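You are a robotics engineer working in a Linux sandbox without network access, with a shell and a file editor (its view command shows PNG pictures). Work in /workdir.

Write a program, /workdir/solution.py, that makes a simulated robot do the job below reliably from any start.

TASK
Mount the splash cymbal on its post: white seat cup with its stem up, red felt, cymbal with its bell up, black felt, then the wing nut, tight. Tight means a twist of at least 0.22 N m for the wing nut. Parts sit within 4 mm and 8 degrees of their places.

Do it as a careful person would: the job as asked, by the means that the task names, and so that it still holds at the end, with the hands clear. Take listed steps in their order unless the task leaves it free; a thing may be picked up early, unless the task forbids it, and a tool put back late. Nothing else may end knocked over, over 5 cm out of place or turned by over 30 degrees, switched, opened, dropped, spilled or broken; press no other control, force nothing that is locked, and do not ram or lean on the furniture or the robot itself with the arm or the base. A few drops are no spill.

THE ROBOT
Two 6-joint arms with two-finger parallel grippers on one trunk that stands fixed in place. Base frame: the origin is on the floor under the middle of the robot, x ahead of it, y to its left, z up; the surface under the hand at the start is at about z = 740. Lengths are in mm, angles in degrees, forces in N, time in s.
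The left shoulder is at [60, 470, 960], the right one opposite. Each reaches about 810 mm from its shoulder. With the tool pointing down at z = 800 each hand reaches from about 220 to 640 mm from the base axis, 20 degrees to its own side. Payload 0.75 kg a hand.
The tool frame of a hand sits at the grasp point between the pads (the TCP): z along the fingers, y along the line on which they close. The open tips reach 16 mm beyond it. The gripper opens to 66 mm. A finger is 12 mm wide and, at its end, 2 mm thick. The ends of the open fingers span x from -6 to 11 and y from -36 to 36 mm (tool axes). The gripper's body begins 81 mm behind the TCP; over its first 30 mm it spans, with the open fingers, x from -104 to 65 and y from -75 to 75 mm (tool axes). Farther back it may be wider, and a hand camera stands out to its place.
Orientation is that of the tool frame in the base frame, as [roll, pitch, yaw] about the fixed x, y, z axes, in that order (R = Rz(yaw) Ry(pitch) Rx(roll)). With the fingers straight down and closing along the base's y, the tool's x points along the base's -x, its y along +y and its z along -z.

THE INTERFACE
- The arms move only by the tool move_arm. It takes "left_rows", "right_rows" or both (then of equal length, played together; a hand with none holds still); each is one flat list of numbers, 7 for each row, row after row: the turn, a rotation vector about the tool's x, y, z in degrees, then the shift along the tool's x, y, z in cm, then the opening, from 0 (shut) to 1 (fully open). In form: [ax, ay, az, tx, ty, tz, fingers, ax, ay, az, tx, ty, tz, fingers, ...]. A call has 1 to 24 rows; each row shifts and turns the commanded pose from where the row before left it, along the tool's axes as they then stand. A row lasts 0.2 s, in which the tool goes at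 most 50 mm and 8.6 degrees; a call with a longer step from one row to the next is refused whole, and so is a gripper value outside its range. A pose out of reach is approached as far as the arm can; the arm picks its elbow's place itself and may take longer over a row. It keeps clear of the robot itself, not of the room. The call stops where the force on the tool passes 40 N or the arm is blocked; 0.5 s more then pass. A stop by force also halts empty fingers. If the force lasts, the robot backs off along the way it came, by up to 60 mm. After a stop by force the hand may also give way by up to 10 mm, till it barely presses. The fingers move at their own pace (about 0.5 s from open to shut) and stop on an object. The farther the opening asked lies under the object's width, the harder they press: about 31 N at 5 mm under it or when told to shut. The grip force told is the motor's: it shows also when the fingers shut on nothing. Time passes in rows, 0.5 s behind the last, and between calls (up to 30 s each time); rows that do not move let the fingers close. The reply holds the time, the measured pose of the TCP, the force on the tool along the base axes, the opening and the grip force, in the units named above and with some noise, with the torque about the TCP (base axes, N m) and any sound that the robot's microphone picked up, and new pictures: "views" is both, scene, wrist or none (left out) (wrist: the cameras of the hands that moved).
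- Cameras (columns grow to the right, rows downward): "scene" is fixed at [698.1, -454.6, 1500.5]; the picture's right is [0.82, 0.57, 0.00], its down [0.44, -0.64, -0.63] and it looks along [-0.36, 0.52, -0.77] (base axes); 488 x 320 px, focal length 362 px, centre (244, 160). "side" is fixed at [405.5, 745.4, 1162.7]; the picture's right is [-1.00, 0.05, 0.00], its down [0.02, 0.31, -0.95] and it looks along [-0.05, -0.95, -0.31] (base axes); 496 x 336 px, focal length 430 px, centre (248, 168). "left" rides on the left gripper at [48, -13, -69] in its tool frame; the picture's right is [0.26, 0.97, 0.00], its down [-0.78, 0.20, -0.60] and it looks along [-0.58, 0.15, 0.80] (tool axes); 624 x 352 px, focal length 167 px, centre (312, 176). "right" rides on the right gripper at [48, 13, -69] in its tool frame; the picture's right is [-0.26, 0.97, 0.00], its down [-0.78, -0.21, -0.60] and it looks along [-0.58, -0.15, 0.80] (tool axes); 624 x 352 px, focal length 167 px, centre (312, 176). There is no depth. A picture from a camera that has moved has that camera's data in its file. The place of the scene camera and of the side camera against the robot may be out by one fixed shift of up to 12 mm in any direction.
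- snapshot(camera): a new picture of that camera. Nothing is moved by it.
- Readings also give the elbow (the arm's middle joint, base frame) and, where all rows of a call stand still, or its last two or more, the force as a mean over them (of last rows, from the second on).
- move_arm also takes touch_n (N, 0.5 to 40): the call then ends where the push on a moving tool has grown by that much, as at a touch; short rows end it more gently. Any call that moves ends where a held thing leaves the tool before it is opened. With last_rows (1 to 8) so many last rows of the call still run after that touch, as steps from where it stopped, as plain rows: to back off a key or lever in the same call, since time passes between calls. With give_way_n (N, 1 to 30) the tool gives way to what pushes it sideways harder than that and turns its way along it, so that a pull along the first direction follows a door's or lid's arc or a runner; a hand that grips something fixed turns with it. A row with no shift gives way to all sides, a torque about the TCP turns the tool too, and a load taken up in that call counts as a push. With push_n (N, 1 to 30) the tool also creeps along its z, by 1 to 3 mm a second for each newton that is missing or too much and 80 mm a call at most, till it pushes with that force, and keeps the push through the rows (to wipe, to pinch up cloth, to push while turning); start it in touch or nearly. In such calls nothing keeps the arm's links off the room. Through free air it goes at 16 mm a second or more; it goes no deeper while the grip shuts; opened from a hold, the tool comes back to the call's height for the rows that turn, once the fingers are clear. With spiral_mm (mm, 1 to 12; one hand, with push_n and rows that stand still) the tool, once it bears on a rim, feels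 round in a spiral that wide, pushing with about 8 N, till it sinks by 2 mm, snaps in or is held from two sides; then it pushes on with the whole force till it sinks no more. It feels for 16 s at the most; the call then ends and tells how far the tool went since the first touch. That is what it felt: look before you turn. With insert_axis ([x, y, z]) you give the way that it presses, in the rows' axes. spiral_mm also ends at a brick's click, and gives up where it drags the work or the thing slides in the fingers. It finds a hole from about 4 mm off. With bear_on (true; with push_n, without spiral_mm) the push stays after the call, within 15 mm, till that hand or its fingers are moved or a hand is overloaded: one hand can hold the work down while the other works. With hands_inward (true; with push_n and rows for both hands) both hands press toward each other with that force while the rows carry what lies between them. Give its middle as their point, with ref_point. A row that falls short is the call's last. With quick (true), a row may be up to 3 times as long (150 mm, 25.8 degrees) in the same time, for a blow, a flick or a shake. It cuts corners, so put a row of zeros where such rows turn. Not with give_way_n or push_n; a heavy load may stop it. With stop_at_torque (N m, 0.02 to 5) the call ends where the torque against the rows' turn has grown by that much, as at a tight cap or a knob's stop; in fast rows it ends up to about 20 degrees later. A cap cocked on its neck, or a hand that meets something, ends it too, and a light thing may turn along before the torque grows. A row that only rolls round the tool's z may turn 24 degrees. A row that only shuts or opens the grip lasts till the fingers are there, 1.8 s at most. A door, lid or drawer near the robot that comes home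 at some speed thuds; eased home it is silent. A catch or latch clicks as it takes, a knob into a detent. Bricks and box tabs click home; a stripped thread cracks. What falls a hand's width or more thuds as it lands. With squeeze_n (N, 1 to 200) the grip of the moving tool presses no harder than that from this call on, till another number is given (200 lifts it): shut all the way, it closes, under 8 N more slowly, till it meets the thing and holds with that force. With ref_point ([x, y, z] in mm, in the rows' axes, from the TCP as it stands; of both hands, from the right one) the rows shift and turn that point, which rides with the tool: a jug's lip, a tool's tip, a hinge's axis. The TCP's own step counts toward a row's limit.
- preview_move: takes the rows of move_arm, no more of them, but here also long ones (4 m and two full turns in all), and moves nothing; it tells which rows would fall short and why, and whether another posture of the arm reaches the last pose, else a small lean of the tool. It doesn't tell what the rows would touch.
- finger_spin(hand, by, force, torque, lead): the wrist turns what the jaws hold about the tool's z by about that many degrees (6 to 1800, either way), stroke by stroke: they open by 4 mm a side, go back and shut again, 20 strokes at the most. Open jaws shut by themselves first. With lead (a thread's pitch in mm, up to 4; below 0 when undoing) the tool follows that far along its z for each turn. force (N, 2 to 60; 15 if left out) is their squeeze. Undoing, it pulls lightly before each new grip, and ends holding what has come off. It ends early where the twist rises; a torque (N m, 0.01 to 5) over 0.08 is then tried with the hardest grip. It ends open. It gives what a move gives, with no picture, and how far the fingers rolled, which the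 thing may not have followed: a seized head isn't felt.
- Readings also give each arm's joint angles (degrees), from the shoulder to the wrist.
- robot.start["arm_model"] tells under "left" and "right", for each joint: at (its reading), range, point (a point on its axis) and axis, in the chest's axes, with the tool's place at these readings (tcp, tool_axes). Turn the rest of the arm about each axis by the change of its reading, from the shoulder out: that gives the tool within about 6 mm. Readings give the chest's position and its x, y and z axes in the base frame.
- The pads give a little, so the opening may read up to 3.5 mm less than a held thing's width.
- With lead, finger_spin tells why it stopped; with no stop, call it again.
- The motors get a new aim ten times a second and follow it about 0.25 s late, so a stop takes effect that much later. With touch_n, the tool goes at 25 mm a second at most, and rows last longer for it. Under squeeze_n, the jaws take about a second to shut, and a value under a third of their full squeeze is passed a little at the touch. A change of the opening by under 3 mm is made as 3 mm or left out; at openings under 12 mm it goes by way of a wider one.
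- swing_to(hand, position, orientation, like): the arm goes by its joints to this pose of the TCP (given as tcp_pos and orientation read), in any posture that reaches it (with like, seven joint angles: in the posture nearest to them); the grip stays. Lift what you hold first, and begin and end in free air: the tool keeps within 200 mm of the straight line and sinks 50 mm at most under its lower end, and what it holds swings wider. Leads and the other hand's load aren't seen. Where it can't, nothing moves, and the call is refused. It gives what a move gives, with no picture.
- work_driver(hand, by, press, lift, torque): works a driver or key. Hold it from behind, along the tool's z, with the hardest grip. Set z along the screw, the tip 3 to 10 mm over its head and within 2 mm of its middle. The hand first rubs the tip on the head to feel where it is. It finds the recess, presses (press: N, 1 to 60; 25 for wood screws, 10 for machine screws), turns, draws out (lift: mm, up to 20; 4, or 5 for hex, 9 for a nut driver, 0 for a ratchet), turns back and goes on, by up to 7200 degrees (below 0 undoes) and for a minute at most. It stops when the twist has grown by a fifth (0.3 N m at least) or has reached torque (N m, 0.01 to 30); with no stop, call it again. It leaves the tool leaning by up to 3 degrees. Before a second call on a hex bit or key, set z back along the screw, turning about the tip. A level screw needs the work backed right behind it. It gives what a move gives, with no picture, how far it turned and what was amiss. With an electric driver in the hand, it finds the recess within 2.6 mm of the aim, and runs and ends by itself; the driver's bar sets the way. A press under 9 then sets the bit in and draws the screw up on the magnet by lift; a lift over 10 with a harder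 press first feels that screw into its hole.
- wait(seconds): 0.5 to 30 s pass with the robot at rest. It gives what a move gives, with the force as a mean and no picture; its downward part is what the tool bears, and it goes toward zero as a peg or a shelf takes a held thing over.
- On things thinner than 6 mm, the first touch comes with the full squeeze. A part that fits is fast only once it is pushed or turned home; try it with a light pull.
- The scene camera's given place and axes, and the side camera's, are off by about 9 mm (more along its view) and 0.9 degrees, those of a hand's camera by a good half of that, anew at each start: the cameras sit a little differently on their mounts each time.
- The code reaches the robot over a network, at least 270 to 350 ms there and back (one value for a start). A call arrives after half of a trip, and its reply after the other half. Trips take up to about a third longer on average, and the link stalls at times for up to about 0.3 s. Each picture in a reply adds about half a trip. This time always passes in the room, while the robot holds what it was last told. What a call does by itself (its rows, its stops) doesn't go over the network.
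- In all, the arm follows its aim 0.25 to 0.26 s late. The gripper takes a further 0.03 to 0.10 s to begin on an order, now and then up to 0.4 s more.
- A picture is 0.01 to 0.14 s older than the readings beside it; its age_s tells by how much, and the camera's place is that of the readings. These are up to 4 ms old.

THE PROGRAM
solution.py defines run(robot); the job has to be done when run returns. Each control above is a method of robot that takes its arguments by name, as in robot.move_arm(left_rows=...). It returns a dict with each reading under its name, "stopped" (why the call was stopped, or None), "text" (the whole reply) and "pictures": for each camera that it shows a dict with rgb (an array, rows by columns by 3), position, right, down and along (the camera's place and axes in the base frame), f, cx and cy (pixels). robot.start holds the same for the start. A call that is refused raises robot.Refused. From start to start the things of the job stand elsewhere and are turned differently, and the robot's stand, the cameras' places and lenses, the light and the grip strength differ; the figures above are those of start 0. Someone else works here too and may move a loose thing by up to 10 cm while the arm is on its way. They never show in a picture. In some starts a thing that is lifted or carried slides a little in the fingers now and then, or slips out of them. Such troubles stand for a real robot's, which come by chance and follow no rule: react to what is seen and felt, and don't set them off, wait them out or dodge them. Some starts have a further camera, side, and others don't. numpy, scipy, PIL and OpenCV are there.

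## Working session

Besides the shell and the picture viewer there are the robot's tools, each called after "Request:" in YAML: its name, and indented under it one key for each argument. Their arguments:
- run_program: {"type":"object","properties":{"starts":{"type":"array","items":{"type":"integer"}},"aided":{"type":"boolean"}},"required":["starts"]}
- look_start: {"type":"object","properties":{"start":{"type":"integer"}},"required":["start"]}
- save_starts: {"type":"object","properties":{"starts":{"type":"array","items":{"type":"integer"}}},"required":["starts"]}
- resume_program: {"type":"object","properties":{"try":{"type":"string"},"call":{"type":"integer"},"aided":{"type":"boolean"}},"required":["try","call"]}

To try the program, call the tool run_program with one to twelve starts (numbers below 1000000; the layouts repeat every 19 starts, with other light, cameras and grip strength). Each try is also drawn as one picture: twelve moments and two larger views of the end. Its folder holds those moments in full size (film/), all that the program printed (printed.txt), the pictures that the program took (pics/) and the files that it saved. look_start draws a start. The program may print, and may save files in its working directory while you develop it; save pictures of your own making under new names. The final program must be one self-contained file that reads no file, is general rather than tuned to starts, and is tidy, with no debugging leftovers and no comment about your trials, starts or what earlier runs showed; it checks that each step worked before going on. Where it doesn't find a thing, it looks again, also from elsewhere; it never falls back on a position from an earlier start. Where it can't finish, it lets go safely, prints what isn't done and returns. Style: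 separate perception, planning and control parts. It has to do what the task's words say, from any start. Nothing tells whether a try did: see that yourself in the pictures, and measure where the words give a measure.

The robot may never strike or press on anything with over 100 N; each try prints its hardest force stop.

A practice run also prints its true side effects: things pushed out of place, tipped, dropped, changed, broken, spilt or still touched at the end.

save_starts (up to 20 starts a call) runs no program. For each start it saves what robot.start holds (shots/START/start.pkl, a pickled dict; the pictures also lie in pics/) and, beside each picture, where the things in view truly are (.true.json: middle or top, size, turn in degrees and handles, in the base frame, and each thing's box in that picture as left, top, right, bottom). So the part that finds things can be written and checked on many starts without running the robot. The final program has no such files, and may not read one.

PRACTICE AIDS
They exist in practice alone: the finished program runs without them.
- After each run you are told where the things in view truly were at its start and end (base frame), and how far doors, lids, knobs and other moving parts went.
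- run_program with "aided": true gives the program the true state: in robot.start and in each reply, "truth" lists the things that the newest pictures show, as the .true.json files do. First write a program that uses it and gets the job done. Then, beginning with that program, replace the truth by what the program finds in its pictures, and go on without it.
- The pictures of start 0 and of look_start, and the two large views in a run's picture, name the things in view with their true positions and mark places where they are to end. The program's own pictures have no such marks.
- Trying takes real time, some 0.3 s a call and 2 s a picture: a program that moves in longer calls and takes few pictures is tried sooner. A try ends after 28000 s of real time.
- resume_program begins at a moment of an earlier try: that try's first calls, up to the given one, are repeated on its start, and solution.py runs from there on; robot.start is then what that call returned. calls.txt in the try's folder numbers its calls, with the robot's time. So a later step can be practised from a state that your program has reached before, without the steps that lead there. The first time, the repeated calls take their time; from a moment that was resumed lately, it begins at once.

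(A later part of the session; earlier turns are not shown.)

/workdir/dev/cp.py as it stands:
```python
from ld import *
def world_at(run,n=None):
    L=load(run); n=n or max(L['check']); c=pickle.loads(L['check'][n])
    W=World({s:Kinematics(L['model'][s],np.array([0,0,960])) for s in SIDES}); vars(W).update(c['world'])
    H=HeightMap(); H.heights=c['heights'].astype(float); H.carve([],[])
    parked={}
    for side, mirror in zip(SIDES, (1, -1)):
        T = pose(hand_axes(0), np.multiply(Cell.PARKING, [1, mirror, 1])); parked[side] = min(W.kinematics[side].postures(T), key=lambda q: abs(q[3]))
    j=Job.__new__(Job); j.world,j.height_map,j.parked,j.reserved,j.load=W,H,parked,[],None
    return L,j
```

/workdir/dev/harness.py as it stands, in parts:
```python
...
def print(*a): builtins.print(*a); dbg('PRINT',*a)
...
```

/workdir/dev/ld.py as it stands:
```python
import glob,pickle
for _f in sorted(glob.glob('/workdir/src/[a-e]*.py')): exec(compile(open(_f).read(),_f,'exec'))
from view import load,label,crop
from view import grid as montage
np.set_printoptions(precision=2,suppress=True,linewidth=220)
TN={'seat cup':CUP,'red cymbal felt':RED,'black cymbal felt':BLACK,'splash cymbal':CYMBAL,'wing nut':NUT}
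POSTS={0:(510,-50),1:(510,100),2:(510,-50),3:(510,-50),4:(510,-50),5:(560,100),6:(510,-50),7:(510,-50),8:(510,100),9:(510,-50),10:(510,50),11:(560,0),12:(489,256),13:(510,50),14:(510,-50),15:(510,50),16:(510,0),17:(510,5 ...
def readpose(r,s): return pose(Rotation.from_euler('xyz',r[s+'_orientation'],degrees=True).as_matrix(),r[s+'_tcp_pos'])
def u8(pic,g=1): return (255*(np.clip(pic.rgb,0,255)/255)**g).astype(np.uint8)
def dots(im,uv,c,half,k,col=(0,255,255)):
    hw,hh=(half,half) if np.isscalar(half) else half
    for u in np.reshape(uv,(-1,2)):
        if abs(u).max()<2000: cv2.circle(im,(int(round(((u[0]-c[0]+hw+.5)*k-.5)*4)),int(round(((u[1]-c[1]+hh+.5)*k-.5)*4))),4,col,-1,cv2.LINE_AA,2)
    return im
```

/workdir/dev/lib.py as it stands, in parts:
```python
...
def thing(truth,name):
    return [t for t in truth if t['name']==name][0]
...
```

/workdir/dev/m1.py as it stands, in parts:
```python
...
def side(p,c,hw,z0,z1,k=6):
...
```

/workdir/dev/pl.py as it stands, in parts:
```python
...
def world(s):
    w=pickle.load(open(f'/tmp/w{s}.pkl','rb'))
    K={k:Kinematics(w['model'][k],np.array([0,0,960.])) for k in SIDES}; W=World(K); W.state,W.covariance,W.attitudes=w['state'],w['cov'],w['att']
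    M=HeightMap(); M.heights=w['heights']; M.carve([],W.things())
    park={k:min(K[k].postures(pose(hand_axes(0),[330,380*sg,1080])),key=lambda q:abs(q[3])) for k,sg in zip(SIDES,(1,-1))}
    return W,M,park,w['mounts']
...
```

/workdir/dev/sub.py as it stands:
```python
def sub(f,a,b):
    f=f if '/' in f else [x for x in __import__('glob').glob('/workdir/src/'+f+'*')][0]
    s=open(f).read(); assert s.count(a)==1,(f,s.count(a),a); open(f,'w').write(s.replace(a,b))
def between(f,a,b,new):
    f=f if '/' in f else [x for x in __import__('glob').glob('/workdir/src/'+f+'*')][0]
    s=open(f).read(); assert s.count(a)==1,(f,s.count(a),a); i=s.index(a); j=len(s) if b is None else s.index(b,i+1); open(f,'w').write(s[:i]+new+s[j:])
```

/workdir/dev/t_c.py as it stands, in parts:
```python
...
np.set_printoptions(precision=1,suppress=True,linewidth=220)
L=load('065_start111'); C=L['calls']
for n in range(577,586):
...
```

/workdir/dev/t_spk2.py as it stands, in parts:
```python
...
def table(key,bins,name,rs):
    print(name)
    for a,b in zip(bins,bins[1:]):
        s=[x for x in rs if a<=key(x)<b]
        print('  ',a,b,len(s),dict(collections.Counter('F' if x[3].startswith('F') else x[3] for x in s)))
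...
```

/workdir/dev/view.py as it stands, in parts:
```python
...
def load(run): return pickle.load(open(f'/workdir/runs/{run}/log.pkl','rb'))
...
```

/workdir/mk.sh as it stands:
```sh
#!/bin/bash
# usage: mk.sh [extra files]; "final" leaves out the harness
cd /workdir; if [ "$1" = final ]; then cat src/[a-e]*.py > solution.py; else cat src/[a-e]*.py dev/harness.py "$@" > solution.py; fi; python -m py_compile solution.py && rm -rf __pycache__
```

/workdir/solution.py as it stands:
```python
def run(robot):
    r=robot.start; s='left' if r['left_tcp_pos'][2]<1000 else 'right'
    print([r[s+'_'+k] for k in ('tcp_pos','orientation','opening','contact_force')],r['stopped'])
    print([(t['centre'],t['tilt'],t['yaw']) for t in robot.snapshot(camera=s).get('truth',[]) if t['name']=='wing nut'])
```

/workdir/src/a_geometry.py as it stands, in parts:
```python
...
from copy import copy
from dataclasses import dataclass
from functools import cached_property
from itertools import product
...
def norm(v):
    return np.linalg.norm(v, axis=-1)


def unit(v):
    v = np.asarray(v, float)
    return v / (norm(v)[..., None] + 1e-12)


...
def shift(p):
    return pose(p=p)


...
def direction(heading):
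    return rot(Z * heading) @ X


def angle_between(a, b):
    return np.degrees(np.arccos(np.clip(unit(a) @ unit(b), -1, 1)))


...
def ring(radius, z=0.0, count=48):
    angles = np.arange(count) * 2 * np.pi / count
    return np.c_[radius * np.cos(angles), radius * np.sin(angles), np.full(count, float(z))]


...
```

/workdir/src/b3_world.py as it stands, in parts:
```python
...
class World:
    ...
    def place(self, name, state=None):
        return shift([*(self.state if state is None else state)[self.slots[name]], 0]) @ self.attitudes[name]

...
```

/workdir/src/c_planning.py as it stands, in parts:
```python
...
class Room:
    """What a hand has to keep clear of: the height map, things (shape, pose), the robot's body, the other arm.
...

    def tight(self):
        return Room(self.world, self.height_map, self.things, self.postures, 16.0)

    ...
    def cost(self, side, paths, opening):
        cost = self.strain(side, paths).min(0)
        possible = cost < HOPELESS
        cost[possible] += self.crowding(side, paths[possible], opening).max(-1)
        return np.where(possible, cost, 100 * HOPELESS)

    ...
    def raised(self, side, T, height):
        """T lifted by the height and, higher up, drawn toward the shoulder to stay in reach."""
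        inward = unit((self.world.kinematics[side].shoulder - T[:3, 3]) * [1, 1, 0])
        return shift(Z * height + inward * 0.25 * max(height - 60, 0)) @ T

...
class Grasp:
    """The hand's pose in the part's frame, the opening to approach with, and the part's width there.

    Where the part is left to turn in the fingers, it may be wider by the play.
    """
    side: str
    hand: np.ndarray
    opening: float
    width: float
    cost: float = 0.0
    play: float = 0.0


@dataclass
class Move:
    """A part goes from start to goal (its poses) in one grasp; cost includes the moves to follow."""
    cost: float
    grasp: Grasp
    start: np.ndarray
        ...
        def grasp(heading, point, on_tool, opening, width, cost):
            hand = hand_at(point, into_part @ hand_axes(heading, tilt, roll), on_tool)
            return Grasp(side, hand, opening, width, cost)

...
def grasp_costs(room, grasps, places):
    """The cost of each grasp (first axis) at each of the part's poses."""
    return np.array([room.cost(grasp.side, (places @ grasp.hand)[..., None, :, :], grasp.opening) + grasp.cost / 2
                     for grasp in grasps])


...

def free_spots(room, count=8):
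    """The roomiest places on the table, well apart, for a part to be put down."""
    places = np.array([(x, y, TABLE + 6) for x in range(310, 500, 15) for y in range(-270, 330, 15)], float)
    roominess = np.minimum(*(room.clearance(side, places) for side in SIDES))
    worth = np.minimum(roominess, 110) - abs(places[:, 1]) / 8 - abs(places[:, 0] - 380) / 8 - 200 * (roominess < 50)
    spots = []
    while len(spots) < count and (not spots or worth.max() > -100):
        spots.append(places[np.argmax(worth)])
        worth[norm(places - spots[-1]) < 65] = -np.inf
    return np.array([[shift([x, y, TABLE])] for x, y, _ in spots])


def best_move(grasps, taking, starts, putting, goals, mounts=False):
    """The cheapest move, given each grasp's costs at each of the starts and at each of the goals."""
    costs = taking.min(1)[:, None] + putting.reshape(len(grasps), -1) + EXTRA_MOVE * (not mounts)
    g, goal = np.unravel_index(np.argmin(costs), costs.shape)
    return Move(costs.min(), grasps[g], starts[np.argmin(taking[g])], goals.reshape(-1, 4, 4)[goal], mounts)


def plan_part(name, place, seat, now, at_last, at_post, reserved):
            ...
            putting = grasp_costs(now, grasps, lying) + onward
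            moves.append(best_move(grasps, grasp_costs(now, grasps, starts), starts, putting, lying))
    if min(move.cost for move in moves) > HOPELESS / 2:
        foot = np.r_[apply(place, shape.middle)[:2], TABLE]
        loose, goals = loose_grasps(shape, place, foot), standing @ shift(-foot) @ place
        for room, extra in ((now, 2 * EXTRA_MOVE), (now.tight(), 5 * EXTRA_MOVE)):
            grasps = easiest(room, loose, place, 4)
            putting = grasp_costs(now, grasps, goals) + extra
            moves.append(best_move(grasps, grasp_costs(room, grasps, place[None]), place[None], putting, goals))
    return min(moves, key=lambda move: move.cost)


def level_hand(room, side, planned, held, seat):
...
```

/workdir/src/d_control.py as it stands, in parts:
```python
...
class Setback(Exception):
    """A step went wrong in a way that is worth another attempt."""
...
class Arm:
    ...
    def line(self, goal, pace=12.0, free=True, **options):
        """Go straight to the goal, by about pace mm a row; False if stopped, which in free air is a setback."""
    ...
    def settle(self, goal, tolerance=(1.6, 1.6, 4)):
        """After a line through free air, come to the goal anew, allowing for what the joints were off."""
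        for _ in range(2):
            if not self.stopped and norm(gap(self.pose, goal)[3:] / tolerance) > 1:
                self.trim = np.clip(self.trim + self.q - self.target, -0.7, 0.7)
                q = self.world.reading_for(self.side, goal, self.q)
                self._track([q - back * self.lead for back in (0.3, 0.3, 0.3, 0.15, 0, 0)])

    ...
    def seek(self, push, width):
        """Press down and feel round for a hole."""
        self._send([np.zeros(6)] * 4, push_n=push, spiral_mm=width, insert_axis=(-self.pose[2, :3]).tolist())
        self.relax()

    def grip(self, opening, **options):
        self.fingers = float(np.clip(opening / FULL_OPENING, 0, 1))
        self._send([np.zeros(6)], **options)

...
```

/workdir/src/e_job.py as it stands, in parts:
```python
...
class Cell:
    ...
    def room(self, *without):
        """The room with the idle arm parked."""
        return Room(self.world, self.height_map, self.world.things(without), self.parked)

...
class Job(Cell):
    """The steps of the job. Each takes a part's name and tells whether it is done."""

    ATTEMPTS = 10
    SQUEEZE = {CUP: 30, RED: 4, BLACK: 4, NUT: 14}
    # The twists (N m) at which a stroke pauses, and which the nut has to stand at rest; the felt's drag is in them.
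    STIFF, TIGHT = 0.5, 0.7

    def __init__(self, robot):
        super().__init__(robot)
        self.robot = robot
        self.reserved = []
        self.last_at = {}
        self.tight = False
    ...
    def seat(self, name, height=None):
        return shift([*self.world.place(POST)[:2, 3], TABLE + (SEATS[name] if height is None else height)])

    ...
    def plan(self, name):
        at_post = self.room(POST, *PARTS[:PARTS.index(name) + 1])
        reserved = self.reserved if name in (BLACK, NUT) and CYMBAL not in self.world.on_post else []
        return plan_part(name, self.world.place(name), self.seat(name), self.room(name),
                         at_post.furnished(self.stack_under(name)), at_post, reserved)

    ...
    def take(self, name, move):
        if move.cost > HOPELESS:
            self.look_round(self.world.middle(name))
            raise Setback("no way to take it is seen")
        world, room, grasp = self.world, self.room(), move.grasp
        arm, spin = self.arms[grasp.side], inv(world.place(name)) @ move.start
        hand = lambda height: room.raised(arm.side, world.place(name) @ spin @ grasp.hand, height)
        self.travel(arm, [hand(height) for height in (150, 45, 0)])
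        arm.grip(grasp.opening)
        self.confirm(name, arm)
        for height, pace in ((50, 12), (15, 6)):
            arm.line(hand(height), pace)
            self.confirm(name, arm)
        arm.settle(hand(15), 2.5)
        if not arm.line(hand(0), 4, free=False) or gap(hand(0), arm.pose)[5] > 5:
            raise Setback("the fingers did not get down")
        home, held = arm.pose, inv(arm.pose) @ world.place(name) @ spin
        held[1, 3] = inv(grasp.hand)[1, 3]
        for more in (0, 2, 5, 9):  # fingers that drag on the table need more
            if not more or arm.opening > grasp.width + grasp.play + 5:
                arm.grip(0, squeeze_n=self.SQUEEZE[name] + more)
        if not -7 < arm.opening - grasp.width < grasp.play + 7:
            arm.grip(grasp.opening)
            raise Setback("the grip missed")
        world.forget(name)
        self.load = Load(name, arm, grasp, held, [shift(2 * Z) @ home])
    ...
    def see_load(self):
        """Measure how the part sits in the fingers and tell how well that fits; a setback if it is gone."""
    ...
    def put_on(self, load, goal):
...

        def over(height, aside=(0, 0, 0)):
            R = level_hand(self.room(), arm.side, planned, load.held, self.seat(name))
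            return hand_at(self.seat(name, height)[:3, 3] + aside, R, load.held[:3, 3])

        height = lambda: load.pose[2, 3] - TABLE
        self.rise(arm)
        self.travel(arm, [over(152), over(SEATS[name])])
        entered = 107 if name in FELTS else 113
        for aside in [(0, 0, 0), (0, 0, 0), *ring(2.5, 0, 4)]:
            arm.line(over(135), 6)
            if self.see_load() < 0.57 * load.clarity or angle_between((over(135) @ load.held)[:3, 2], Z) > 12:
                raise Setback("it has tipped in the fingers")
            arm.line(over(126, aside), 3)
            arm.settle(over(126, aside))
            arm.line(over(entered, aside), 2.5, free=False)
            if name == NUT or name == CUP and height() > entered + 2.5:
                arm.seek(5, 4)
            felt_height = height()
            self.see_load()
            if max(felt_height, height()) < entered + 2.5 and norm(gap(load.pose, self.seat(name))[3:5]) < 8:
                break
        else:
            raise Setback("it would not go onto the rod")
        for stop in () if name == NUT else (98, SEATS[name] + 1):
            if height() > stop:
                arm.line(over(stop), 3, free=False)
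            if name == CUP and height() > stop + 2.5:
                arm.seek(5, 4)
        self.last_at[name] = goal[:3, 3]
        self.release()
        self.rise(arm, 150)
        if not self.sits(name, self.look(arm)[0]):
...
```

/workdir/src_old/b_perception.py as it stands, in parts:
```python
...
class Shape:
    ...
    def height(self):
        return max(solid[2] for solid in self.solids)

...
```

```bash
cd /workdir && python - <<'E'
import sys; sys.path.insert(0,'dev')
from sub import *
sub('a','from dataclasses import dataclass\n','from dataclasses import dataclass, replace\n')
sub('c','''    Where the part is left to turn in the fingers, it may be wider by the play.
''','''    Where the part is left to turn in the fingers, it may be wider by the play. Where it lies under
    the cymbal, the hand comes down short of it by the inset and goes on along the table.
''')
sub('c','''    play: float = 0.0

''','''    play: float = 0.0
    inset: float = 0.0

    def outside(self, T):
        """The hand's pose T drawn back by the inset."""
        return shift(-self.inset * unit(T[:3, 2] * [1, 1, 0])) @ T

''')
sub('c','''    def tight(self):
''','''    def without(self, name):
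        things = [thing for thing in self.things if thing[0] is not SHAPES[name]]
        return Room(self.world, self.height_map, things, self.postures)

    def tight(self):
''')
sub('c','''def free_spots(room''','''def reaching_grasps(room, loose, place, count):
    """The easiest of the loose grasps that are low enough to reach in under the cymbal's rim, and their costs."""
    low = [replace(grasp, inset=45) for grasp in loose if (place @ grasp.hand)[2, 2] > -0.62]
    costs = grasp_costs(room.without(CYMBAL), low, place[None]) + [
        room.cost(grasp.side, grasp.outside(place @ grasp.hand)[None, None], grasp.opening) for grasp in low]
    best = np.argsort(costs[:, 0])[:count]
    return [low[i] for i in best], costs[best]


def free_spots(room''')
sub('c','''place[None]), place[None], putting, goals))
    return min''','''place[None]), place[None], putting, goals))
        grasps, taking = reaching_grasps(now, loose, place, 6)
        moves.append(best_move(grasps, taking, place[None], grasp_costs(now, grasps, goals) + 2 * EXTRA_MOVE, goals))
    return min''')
sub('e','''        hand = lambda height: room.raised(arm.side, world.place(name) @ spin @ grasp.hand, height)
''','''        gripping = lambda: world.place(name) @ spin @ grasp.hand
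        hand = lambda height: room.raised(arm.side, grasp.outside(gripping()), height)
''')
sub('e','''        if not arm.line(hand(0), 4, free=False) or gap(hand(0), arm.pose)[5] > 5:
            raise Setback("the fingers did not get down")
        home, held = arm.pose, inv(arm.pose) @ world.place(name) @ spin
''','''        slide = lambda T: grasp.inset and arm.line(shift(3 * Z) @ T, 4, free=False)
        slide(hand(0))
        if not arm.line(gripping(), 4, free=False) or gap(gripping(), arm.pose)[5] > 5:
            slide(hand(0))
            raise Setback("the fingers did not get down")
        home, held = grasp.outside(arm.pose), inv(arm.pose) @ world.place(name) @ spin
''')
sub('e','''            arm.grip(grasp.opening)
            raise Setback("the grip missed")
''','''            arm.grip(grasp.opening)
            slide(home)
            raise Setback("the grip missed")
        slide(home)
''')
between('e','        entered = 107 if name in FELTS else 113\n','        for stop in ()','''        probe, entered, play = self.THREADING[name]
        for aside in [(0, 0, 0), (0, 0, 0), *ring(2.5, 0, 4)]:
            arm.line(over(135), 6)
            if self.see_load() < 0.57 * load.clarity or angle_between((over(135) @ load.held)[:3, 2], Z) > 12:
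                raise Setback("it has tipped in the fingers")
            arm.line(over(126, aside), 3)
            arm.settle(over(126, aside))
            arm.line(over(probe, aside), 2.5, free=False)
            if name == NUT:
                arm.seek(5, 4)
            if name not in FELTS and height() > entered:
                arm.seek(5, 4)
            reckoned = height()
            self.see_load()
            if max(reckoned, height()) < entered and norm(gap(load.pose, self.seat(name))[3:5]) < play:
                break
        else:
            raise Setback("it would not go onto the rod")
''')
sub('e','''    # The twists (N m)''','''    # The height to which a part is first lowered; it is on the rod below the second, and within the play of it.
    THREADING = {CUP: (113, 115.5, 8), RED: (107, 109.5, 8), BLACK: (107, 109.5, 8), NUT: (113, 112.7, 4)}
    # The twists (N m)''')
E
cat > dev/t_un.py <<'E'
from cp import *
import time
for run,n in (('065_start111',None),('068_start118',None),('068_start126',None)):
    L=load(run); ns=sorted(L['check']); L,j=world_at(run,ns[0]); W=j.world; c=W.place(CYMBAL)[:3,3]; print(run,c)
    for name in (CUP,):
        for r in (62,77,95):
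            out=[]
            for a in range(0,360,30):
                p=c+r*direction(a)
                if min(norm(p[:2]-T[:2,3])-s.radius for s,T in W.things([name,CYMBAL,REST]))<22: out.append('  -  '); continue
                W.put(name,shift([*p[:2],TABLE]),3); m=j.plan(name); out.append(f"{min(m.cost,999):3.0f}{'R' if m.grasp.inset else 'L' if m.grasp.play else ' '}{m.grasp.side[0]}")
            print(name,r,*out)
E
cd dev && time OMP_NUM_THREADS=1 python t_un.py
```

```text
065_start111 [485.53 177.19 784.  ]
seat cup 62 999 l 999 l  46Rl  38Rl  38Rl  38Rl  42Rl  38Rl  39Rl  75Rr 999 l 999 l
seat cup 77 999 l 999 l  39Rl  38Rl  38Rl  38Rl  38Rl  38Rl  38Rl  42Rl 960Rr 999 l
seat cup 95 999 l 999 l  38Rl   6 l   6 l   7 l   6 l   6 l   6 l  15 l  51 l 999 l
068_start118 [449.83  48.21 784.  ]
seat cup 62 999 l 999Rl  39Rl  38Rl  38Rl  40Rl  42Rr  41Rr   -   311Rr   -   999 l
seat cup 77 999 l  46Rl  38Rl  38Rl  38Rl  38Rl  39Rr  41Rr   -   214Rr   -     -  
seat cup 95 157 l  41Rl   7 l   5 l   5 l   5 l   5 r   6 l   -     -     -     -  
068_start126 [353.03 321.49 784.  ]
seat cup 62 999 l 999 l 999 l 815Rl 770Rl 390Rl 999 l 999 l  49Rl  39Rl  41Rl 999 l
seat cup 77 828Rl 999 l 999 l 661Rl  44 l  78 l 174Ll 634 l  46Rl  39Rl  41Rl   -  
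seat cup 95 151 l 875 l 452 l 102Ll   9 l  12 l  13 l   9 l  13 l   5 l  11 l   -  
real	5m44.558s
user	5m43.653s
sys	0m0.424s
```

```bash
cd /workdir && ./mk.sh final && wc -l solution.py && awk 'length>120' solution.py | head && python -c "import ast;ast.parse(open('solution.py').read())" && ls runs | tail -5 && ls src
```

```text
2132 solution.py
073_start205
074_start209
075_start209
076_start205
077_start209
a_geometry.py
b1_shapes.py
b2_pictures.py
b3_world.py
c_planning.py
d_control.py
e_job.py
```

Request:
run_program:
  starts: [210,211,212,213,214,215,216,217,218,219]

```text
start 210: the program ran to its end; ended at 1032 s after 491 calls; force stops 0; side effects: none; picture: runs/078_start210/film.png
truly, at the start (base frame, mm): seat cup middle [379.0, 36.0, 756.0], turned 58.0 degrees; red cymbal felt middle [463.0, 203.0, 746.0], turned -74.0 degrees; splash cymbal middle [469.0, 321.0, 794.0], turned -111.0 degrees; black cymbal felt middle [352.0, -152.0, 746.0], turned -17.0 degrees; wing nut middle [506.0, -117.0, 750.0], turned -67.0 degrees; brass base plate middle [450.0, -315.0, 761.0], turned -90.0 degrees; cymbal rest middle [469.0, 321.0, 775.0], turned -111.0 degrees; pickup cover middle [555.0, -315.0, 748.0], turned -93.0 degrees; pickup leaflet middle [724.0, -230.0, 873.0], turned -90.0 degrees
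truly, at the end (base frame, mm): seat cup middle [510.0, 100.0, 826.0], turned -23.0 degrees; red cymbal felt middle [510.0, 100.0, 824.0], turned 164.0 degrees; splash cymbal middle [510.0, 100.0, 822.0], turned -113.0 degrees; black cymbal felt middle [510.0, 100.0, 838.0], turned 113.0 degrees; wing nut middle [510.0, 100.0, 856.0], turned 130.0 degrees; white spacer middle [430.0, -455.0, 747.0], turned -90.0 degrees; cymbal rest middle [468.0, 322.0, 775.0], turned -112.0 degrees; brass base plate middle [450.0, -315.0, 761.0], turned -90.0 degrees; pickup cover middle [555.0, -315.0, 748.0], turned -93.0 degrees
seat cup: it is no longer where it was; trying again

start 211: the program ran to its end; ended at 966 s after 440 calls; force stops 0; side effects: none; picture: runs/078_start211/film.png
truly, at the start (base frame, mm): seat cup middle [382.0, -40.0, 756.0], turned 104.0 degrees; red cymbal felt middle [390.0, -314.0, 746.0], turned 42.0 degrees; splash cymbal middle [383.0, 144.0, 794.0], turned -109.0 degrees; black cymbal felt middle [423.0, -121.0, 746.0], turned 49.0 degrees; wing nut middle [608.0, -97.0, 750.0], turned -62.0 degrees; cymbal rest middle [383.0, 144.0, 775.0], turned -109.0 degrees; brass base plate middle [450.0, -465.0, 761.0], turned -90.0 degrees; pickup cover middle [555.0, -465.0, 748.0], turned -93.0 degrees; pickup leaflet middle [724.0, -380.0, 873.0], turned -90.0 degrees; amplifier leaflet middle [696.0, 170.0, 873.0], turned 90.0 degrees
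truly, at the end (base frame, mm): seat cup middle [511.0, -50.0, 826.0], turned 141.0 degrees; red cymbal felt middle [511.0, -50.0, 824.0], turned 151.0 degrees; splash cymbal middle [511.0, -51.0, 822.0], turned -109.0 degrees; black cymbal felt middle [511.0, -50.0, 838.0], turned 46.0 degrees; wing nut middle [510.0, -50.0, 857.0], turned -156.0 degrees; brass base plate middle [450.0, -465.0, 761.0], turned -90.0 degrees; white spacer middle [430.0, -605.0, 747.0], turned -90.0 degrees; pickup cover middle [555.0, -465.0, 748.0], turned -93.0 degrees

start 212: the program ran to its end; ended at 1149 s after 547 calls; force stops 0; side effects: none; picture: runs/078_start212/film.png
truly, at the start (base frame, mm): seat cup middle [486.0, -194.0, 756.0], turned 142.0 degrees; red cymbal felt middle [512.0, -323.0, 746.0], turned -65.0 degrees; splash cymbal middle [398.0, 133.0, 794.0], turned -108.0 degrees; black cymbal felt middle [581.0, -127.0, 746.0], turned 35.0 degrees; wing nut middle [364.0, -281.0, 750.0], turned 54.0 degrees; cymbal rest middle [398.0, 133.0, 775.0], turned -108.0 degrees; brass base plate middle [450.0, -465.0, 761.0], turned -90.0 degrees; pickup cover middle [555.0, -465.0, 748.0], turned -93.0 degrees
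truly, at the end (base frame, mm): seat cup middle [510.0, -50.0, 826.0], turned 131.0 degrees; red cymbal felt middle [510.0, -50.0, 824.0], turned 23.0 degrees; splash cymbal middle [511.0, -50.0, 822.0], turned -170.0 degrees; black cymbal felt middle [511.0, -51.0, 837.0], turned 15.0 degrees; wing nut middle [510.0, -50.0, 856.0], turned -104.0 degrees; brass base plate middle [450.0, -465.0, 761.0], turned -90.0 degrees; white spacer middle [430.0, -605.0, 747.0], turned -90.0 degrees; pickup cover middle [555.0, -465.0, 748.0], turned -93.0 degrees
wing nut: stopped in row 4 (right hand): the held thing left the tool; the commanded pose is now the measured one; trying again

start 213: the program ran to its end; ended at 670 s after 405 calls; force stops 0; side effects: none; picture: runs/078_start213/film.png
truly, at the start (base frame, mm): seat cup middle [487.0, 168.0, 756.0], turned 114.0 degrees; red cymbal felt middle [587.0, -141.0, 746.0], turned 157.0 degrees; splash cymbal middle [450.0, 50.0, 794.0], turned -75.0 degrees; black cymbal felt middle [391.0, -307.0, 746.0], turned -177.0 degrees; wing nut middle [417.0, -55.0, 750.0], turned 54.0 degrees; cymbal rest middle [450.0, 50.0, 775.0], turned -75.0 degrees
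truly, at the end (base frame, mm): seat cup middle [510.0, -50.0, 826.0], turned 165.0 degrees; red cymbal felt middle [510.0, -49.0, 824.0], turned 138.0 degrees; splash cymbal middle [452.0, 50.0, 800.0], turned -76.0 degrees; black cymbal felt middle [391.0, -307.0, 746.0], turned -177.0 degrees; wing nut middle [315.0, -272.0, 753.0], turned -168.0 degrees; brass base plate middle [450.0, -465.0, 761.0], turned -90.0 degrees; plate rest middle [450.0, -465.0, 747.0], turned -90.0 degrees; white spacer middle [430.0, -605.0, 747.0], turned -90.0 degrees; pickup cover middle [555.0, -465.0, 748.0], turned -93.0 degrees
truly, parts that move: teal tape mailer right lid wing turns from 90 (shut) to 0 (open) degrees: 0 at the start, 0 to 0 on the way, 0 at the end; teal tape mailer lid turns from 90 (shut) to 0 (open) degrees: -0 at the start, -0 to -0 on the way, -0 at the end; teal tape mailer tuck flap turns from 90 (shut) to 0 (open) degrees: -0 at the start, -0 to -0 on the way, -0 at the end
wing nut: it is no longer where it was; trying again
wing nut: it is no longer where it was; trying again
Stopped: the cymbal was not found. Not done: cymbal not mounted, black felt not mounted, wing nut not mounted, wing nut not tight.

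start 214: the program ran to its end; ended at 975 s after 456 calls; force stops 0; side effects: none; picture: runs/078_start214/film.png
truly, at the start (base frame, mm): seat cup middle [457.0, 167.0, 756.0], turned -30.0 degrees; red cymbal felt middle [537.0, -55.0, 746.0], turned -101.0 degrees; splash cymbal middle [501.0, 327.0, 794.0], turned -87.0 degrees; black cymbal felt middle [447.0, 44.0, 746.0], turned 51.0 degrees; wing nut middle [560.0, 163.0, 750.0], turned -52.0 degrees; cymbal rest middle [501.0, 327.0, 775.0], turned -87.0 degrees
truly, at the end (base frame, mm): seat cup middle [560.0, 100.0, 826.0], turned -31.0 degrees; red cymbal felt middle [559.0, 100.0, 824.0], turned -38.0 degrees; splash cymbal middle [559.0, 100.0, 822.0], turned -87.0 degrees; black cymbal felt middle [560.0, 100.0, 838.0], turned 57.0 degrees; wing nut middle [560.0, 100.0, 857.0], turned -37.0 degrees; white spacer middle [480.0, -455.0, 747.0], turned -90.0 degrees; cymbal rest middle [501.0, 328.0, 775.0], turned -87.0 degrees; brass base plate middle [500.0, -315.0, 761.0], turned -90.0 degrees

start 215: the program ran to its end; ended at 1050 s after 480 calls; force stops 0; side effects: none; picture: runs/078_start215/film.png
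truly, at the start (base frame, mm): seat cup middle [503.0, -126.0, 756.0], turned -46.0 degrees; red cymbal felt middle [537.0, -196.0, 746.0], turned -68.0 degrees; splash cymbal middle [391.0, 102.0, 794.0], turned -91.0 degrees; black cymbal felt middle [392.0, -21.0, 746.0], turned 133.0 degrees; wing nut middle [384.0, -120.0, 750.0], turned -50.0 degrees; cymbal rest middle [391.0, 102.0, 775.0], turned -91.0 degrees; brass base plate middle [450.0, -465.0, 761.0], turned -90.0 degrees
truly, at the end (base frame, mm): seat cup middle [511.0, -50.0, 826.0], turned -107.0 degrees; red cymbal felt middle [511.0, -50.0, 824.0], turned -24.0 degrees; splash cymbal middle [510.0, -50.0, 822.0], turned -116.0 degrees; black cymbal felt middle [511.0, -50.0, 838.0], turned 81.0 degrees; wing nut middle [510.0, -50.0, 857.0], turned -177.0 degrees; brass base plate middle [450.0, -465.0, 761.0], turned -90.0 degrees; white spacer middle [430.0, -605.0, 747.0], turned -90.0 degrees; pickup cover middle [555.0, -465.0, 748.0], turned -93.0 degrees

start 216: the program ran to its end; ended at 945 s after 407 calls; force stops 0; side effects: none; picture: runs/078_start216/film.png
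truly, at the start (base frame, mm): seat cup middle [303.0, -230.0, 756.0], turned -98.0 degrees; red cymbal felt middle [585.0, -127.0, 746.0], turned -28.0 degrees; splash cymbal middle [435.0, 131.0, 794.0], turned -124.0 degrees; black cymbal felt middle [386.0, -86.0, 746.0], turned 70.0 degrees; wing nut middle [365.0, -225.0, 750.0], turned 172.0 degrees; brass base plate middle [450.0, -465.0, 761.0], turned -90.0 degrees; cymbal rest middle [435.0, 131.0, 775.0], turned -124.0 degrees; pickup cover middle [555.0, -465.0, 748.0], turned -93.0 degrees; pickup leaflet middle [724.0, -380.0, 873.0], turned -90.0 degrees; white spacer middle [430.0, -605.0, 747.0], turned -90.0 degrees
truly, at the end (base frame, mm): seat cup middle [511.0, -50.0, 826.0], turned 97.0 degrees; red cymbal felt middle [511.0, -50.0, 824.0], turned -56.0 degrees; splash cymbal middle [510.0, -51.0, 822.0], turned -124.0 degrees; black cymbal felt middle [512.0, -50.0, 838.0], turned 88.0 degrees; wing nut middle [510.0, -50.0, 856.0], turned -175.0 degrees; brass base plate middle [450.0, -465.0, 761.0], turned -90.0 degrees; white spacer middle [430.0, -605.0, 747.0], turned -90.0 degrees; pickup cover middle [555.0, -465.0, 748.0], turned -93.0 degrees

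start 217: the program ran to its end; ended at 1436 s after 632 calls; force stops 0; side effects: none; picture: runs/078_start217/film.png
truly, at the start (base frame, mm): seat cup middle [599.0, 33.0, 756.0], turned -119.0 degrees; red cymbal felt middle [504.0, -110.0, 746.0], turned 108.0 degrees; splash cymbal middle [430.0, 313.0, 794.0], turned -126.0 degrees; black cymbal felt middle [537.0, 188.0, 746.0], turned -50.0 degrees; wing nut middle [396.0, 138.0, 750.0], turned 88.0 degrees; cymbal rest middle [430.0, 313.0, 775.0], turned -126.0 degrees; brass base plate middle [450.0, -315.0, 761.0], turned -90.0 degrees; pickup cover middle [555.0, -315.0, 748.0], turned -93.0 degrees; pickup leaflet middle [724.0, -230.0, 873.0], turned -90.0 degrees
truly, at the end (base frame, mm): seat cup middle [510.0, 99.0, 826.0], turned -167.0 degrees; red cymbal felt middle [510.0, 100.0, 824.0], turned 102.0 degrees; splash cymbal middle [509.0, 99.0, 822.0], turned -164.0 degrees; black cymbal felt middle [509.0, 99.0, 837.0], turned -24.0 degrees; wing nut middle [510.0, 100.0, 856.0], turned 81.0 degrees; white spacer middle [430.0, -455.0, 747.0], turned -90.0 degrees; cymbal rest middle [428.0, 315.0, 775.0], turned -126.0 degrees; brass base plate middle [450.0, -315.0, 761.0], turned -90.0 degrees; pickup cover middle [555.0, -315.0, 748.0], turned -93.0 degrees
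wing nut: stopped in row 5 (left hand): the held thing left the tool; the commanded pose is now the measured one; trying again
wing nut: it has tipped in the fingers; trying again

start 218: the program ran to its end; ended at 1072 s after 496 calls; force stops 0; side effects: none; picture: runs/078_start218/film.png
truly, at the start (base frame, mm): seat cup middle [475.0, -286.0, 756.0], turned -122.0 degrees; red cymbal felt middle [363.0, -40.0, 746.0], turned 60.0 degrees; splash cymbal middle [436.0, 119.0, 794.0], turned -103.0 degrees; black cymbal felt middle [424.0, -46.0, 746.0], turned 175.0 degrees; wing nut middle [469.0, -144.0, 750.0], turned -148.0 degrees; cymbal rest middle [436.0, 119.0, 775.0], turned -103.0 degrees; amplifier leaflet middle [696.0, 170.0, 873.0], turned 90.0 degrees
truly, at the end (base frame, mm): seat cup middle [510.0, -51.0, 826.0], turned 57.0 degrees; red cymbal felt middle [510.0, -50.0, 824.0], turned 101.0 degrees; splash cymbal middle [509.0, -51.0, 822.0], turned -109.0 degrees; black cymbal felt middle [510.0, -51.0, 838.0], turned -154.0 degrees; wing nut middle [510.0, -50.0, 856.0], turned 10.0 degrees; brass base plate middle [450.0, -465.0, 761.0], turned -90.0 degrees; white spacer middle [430.0, -605.0, 747.0], turned -90.0 degrees; pickup cover middle [555.0, -465.0, 748.0], turned -93.0 degrees
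wing nut: stopped in row 5 (right hand): the held thing left the tool; the commanded pose is now the measured one; trying again
seat cup: it is no longer where it was; trying again
red felt: stopped in row 5 (right hand): the held thing left the tool; the commanded pose is now the measured one; trying again

start 219: the program ran to its end; ended at 1032 s after 470 calls; force stops 0; side effects: none; picture: runs/078_start219/film.png
truly, at the start (base frame, mm): seat cup middle [475.0, -29.0, 756.0], turned -168.0 degrees; red cymbal felt middle [437.0, -123.0, 746.0], turned 44.0 degrees; splash cymbal middle [386.0, 237.0, 794.0], turned -105.0 degrees; black cymbal felt middle [518.0, -149.0, 746.0], turned -63.0 degrees; wing nut middle [357.0, -26.0, 750.0], turned 26.0 degrees; cymbal rest middle [386.0, 237.0, 775.0], turned -105.0 degrees; brass base plate middle [450.0, -365.0, 761.0], turned -90.0 degrees; pickup cover middle [555.0, -365.0, 748.0], turned -93.0 degrees
truly, at the end (base frame, mm): seat cup middle [510.0, 50.0, 826.0], turned -127.0 degrees; red cymbal felt middle [510.0, 50.0, 824.0], turned 93.0 degrees; splash cymbal middle [511.0, 50.0, 822.0], turned -106.0 degrees; black cymbal felt middle [511.0, 50.0, 838.0], turned -20.0 degrees; wing nut middle [510.0, 50.0, 856.0], turned -112.0 degrees; white spacer middle [430.0, -505.0, 747.0], turned -90.0 degrees; brass base plate middle [450.0, -365.0, 761.0], turned -90.0 degrees; cymbal rest middle [383.0, 244.0, 775.0], turned -105.0 degrees; pickup cover middle [555.0, -365.0, 748.0], turned -93.0 degrees
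```

```bash
cd /workdir && cp solution.py dev/final_v2.py.txt && ls runs/078_start213 && cat runs/078_start213/printed.txt && wc -l runs/078_start213/calls.txt && ls runs/078_start213/pics | tail -30
```

```text
calls.txt
film
film.png
pics
printed.txt
solution.py
wing nut: it is no longer where it was; trying again
wing nut: it is no longer where it was; trying again
Stopped: the cymbal was not found. Not done: cymbal not mounted, black felt not mounted, wing nut not mounted, wing nut not tight.
405 runs/078_start213/calls.txt
378_left.json
378_left.png
381_left.json
381_left.png
386_right.json
386_right.png
390_left.json
390_left.png
396_left.json
396_left.png
399_left.json
399_left.png
406_right.json
406_right.png
409_right.json
409_right.png
413_left.json
413_left.png
416_left.json
416_left.png
419_left.json
419_left.png
425_left.json
425_left.png
431_right.json
431_right.png
439_right.json
439_right.png
448_right.json
448_right.png
```

View /workdir/runs/078_start213/film.png

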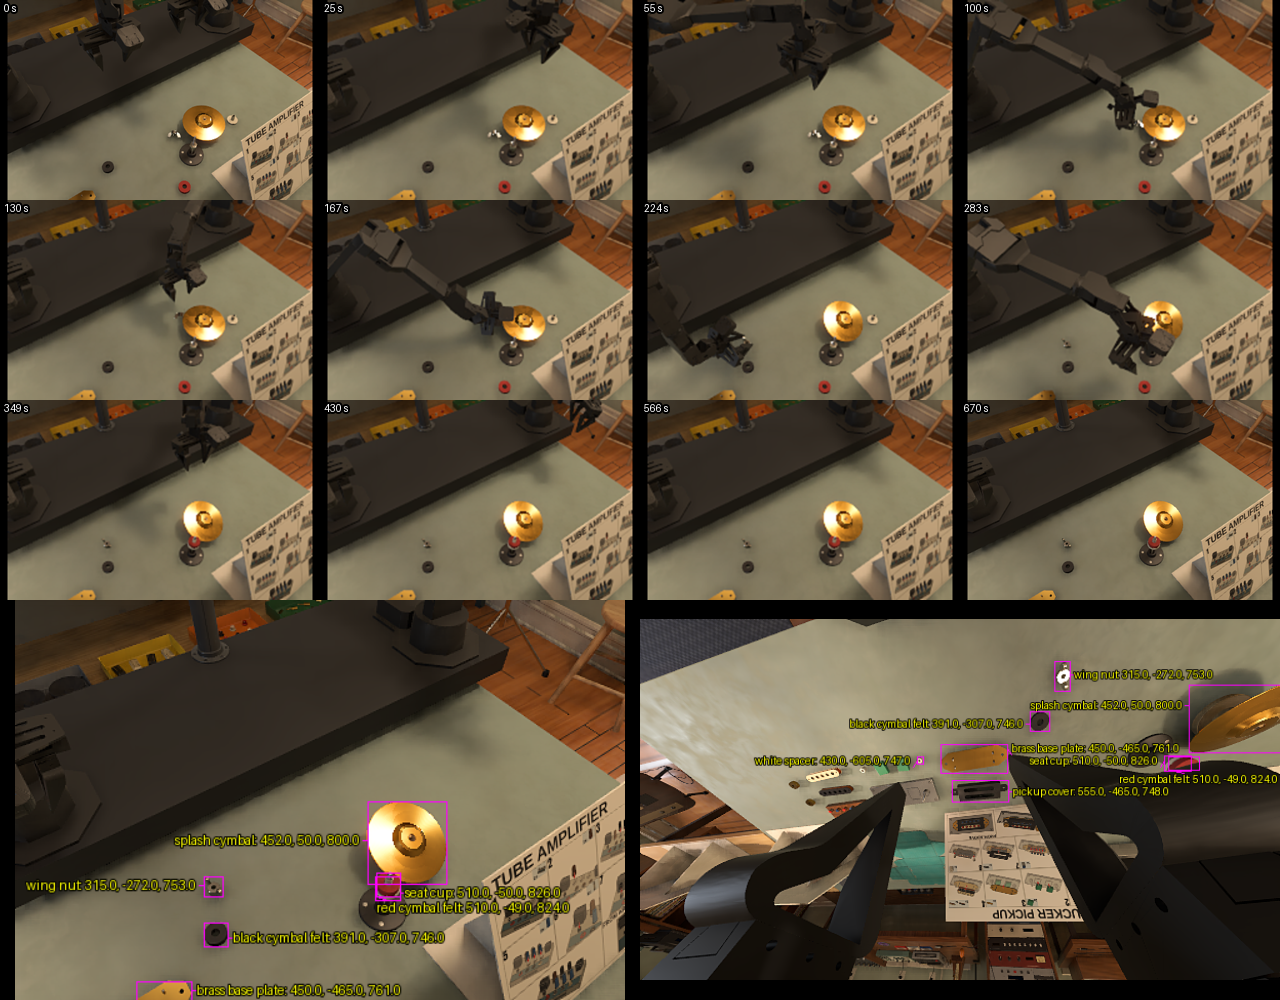

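```bash
cd /workdir && sed -n 60,175p runs/078_start213/calls.txt | cut -c1-170; ls runs/078_start213/film
```

```text
60 107.7 s swing_to
61 110.0 s swing_to
62 111.1 s move_arm
63 111.5 s snapshot
64 114.8 s swing_to
65 115.9 s move_arm
66 116.2 s snapshot
67 122.5 s swing_to
68 123.5 s move_arm
69 123.9 s snapshot
70 128.7 s swing_to
71 129.8 s move_arm
72 130.1 s snapshot
73 135.8 s swing_to
74 138.2 s swing_to
75 139.5 s move_arm
76 139.8 s snapshot
77 141.2 s move_arm
78 142.5 s move_arm
79 145.2 s swing_to
80 147.4 s swing_to
81 148.4 s move_arm
82 148.8 s snapshot
83 154.9 s swing_to
84 157.3 s swing_to
85 158.6 s move_arm
86 159.0 s snapshot
87 162.0 s move_arm
88 162.4 s snapshot
89 164.9 s move_arm
90 165.2 s snapshot
91 167.4 s move_arm
92 169.6 s move_arm
93 171.5 s move_arm
94 172.5 s move_arm
95 172.9 s snapshot
96 174.8 s move_arm
97 176.9 s swing_to
98 179.0 s move_arm
99 181.3 s move_arm
100 182.4 s move_arm
101 185.7 s move_arm
102 189.3 s swing_to
103 190.6 s move_arm
104 191.0 s snapshot
105 195.8 s swing_to
106 196.8 s move_arm
107 197.2 s snapshot
108 200.2 s move_arm
109 200.5 s snapshot
110 202.9 s move_arm
111 203.3 s snapshot
112 205.3 s move_arm
113 207.4 s move_arm
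114 209.3 s move_arm
115 210.3 s move_arm
116 210.7 s snapshot
117 212.9 s move_arm
118 214.7 s swing_to
119 216.5 s swing_to
120 218.2 s swing_to
121 220.0 s swing_to
122 222.1 s move_arm
123 224.4 s move_arm
124 225.7 s move_arm
125 228.8 s move_arm
126 232.2 s swing_to
127 233.2 s move_arm
128 233.6 s snapshot
129 238.4 s swing_to
130 240.7 s swing_to
131 241.9 s move_arm
132 242.3 s snapshot
133 245.3 s move_arm
134 245.6 s snapshot
135 248.0 s move_arm
136 248.3 s snapshot
137 250.5 s move_arm
138 252.2 s move_arm
139 253.9 s move_arm
140 255.0 s move_arm
141 255.4 s snapshot
142 258.4 s move_arm
143 259.6 s swing_to
144 261.9 s swing_to
145 263.1 s swing_to
146 264.6 s move_arm
147 265.0 s snapshot
148 266.7 s move_arm
149 268.6 s move_arm
150 269.0 s snapshot
151 271.2 s move_arm
152 274.1 s move_arm
153 275.4 s move_arm
154 277.5 s move_arm
155 277.9 s snapshot
156 280.7 s swing_to
157 282.9 s swing_to
158 284.2 s move_arm
159 284.6 s snapshot
160 287.5 s move_arm
161 287.8 s snapshot
162 290.1 s move_arm
163 290.5 s snapshot
164 292.4 s move_arm
165 295.1 s move_arm
166 297.0 s move_arm
167 298.1 s move_arm
168 298.5 s snapshot
169 301.4 s move_arm
170 302.7 s swing_to
171 304.2 s swing_to
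172 305.4 s swing_to
173 306.9 s move_arm
174 307.3 s snapshot
175 309.0 s move_arm
00_0s.png
01_25s.png
02_55s.png
03_100s.png
04_130s.png
05_167s.png
06_224s.png
07_283s.png
08_349s.png
09_430s.png
10_566s.png
11_670s.png
```

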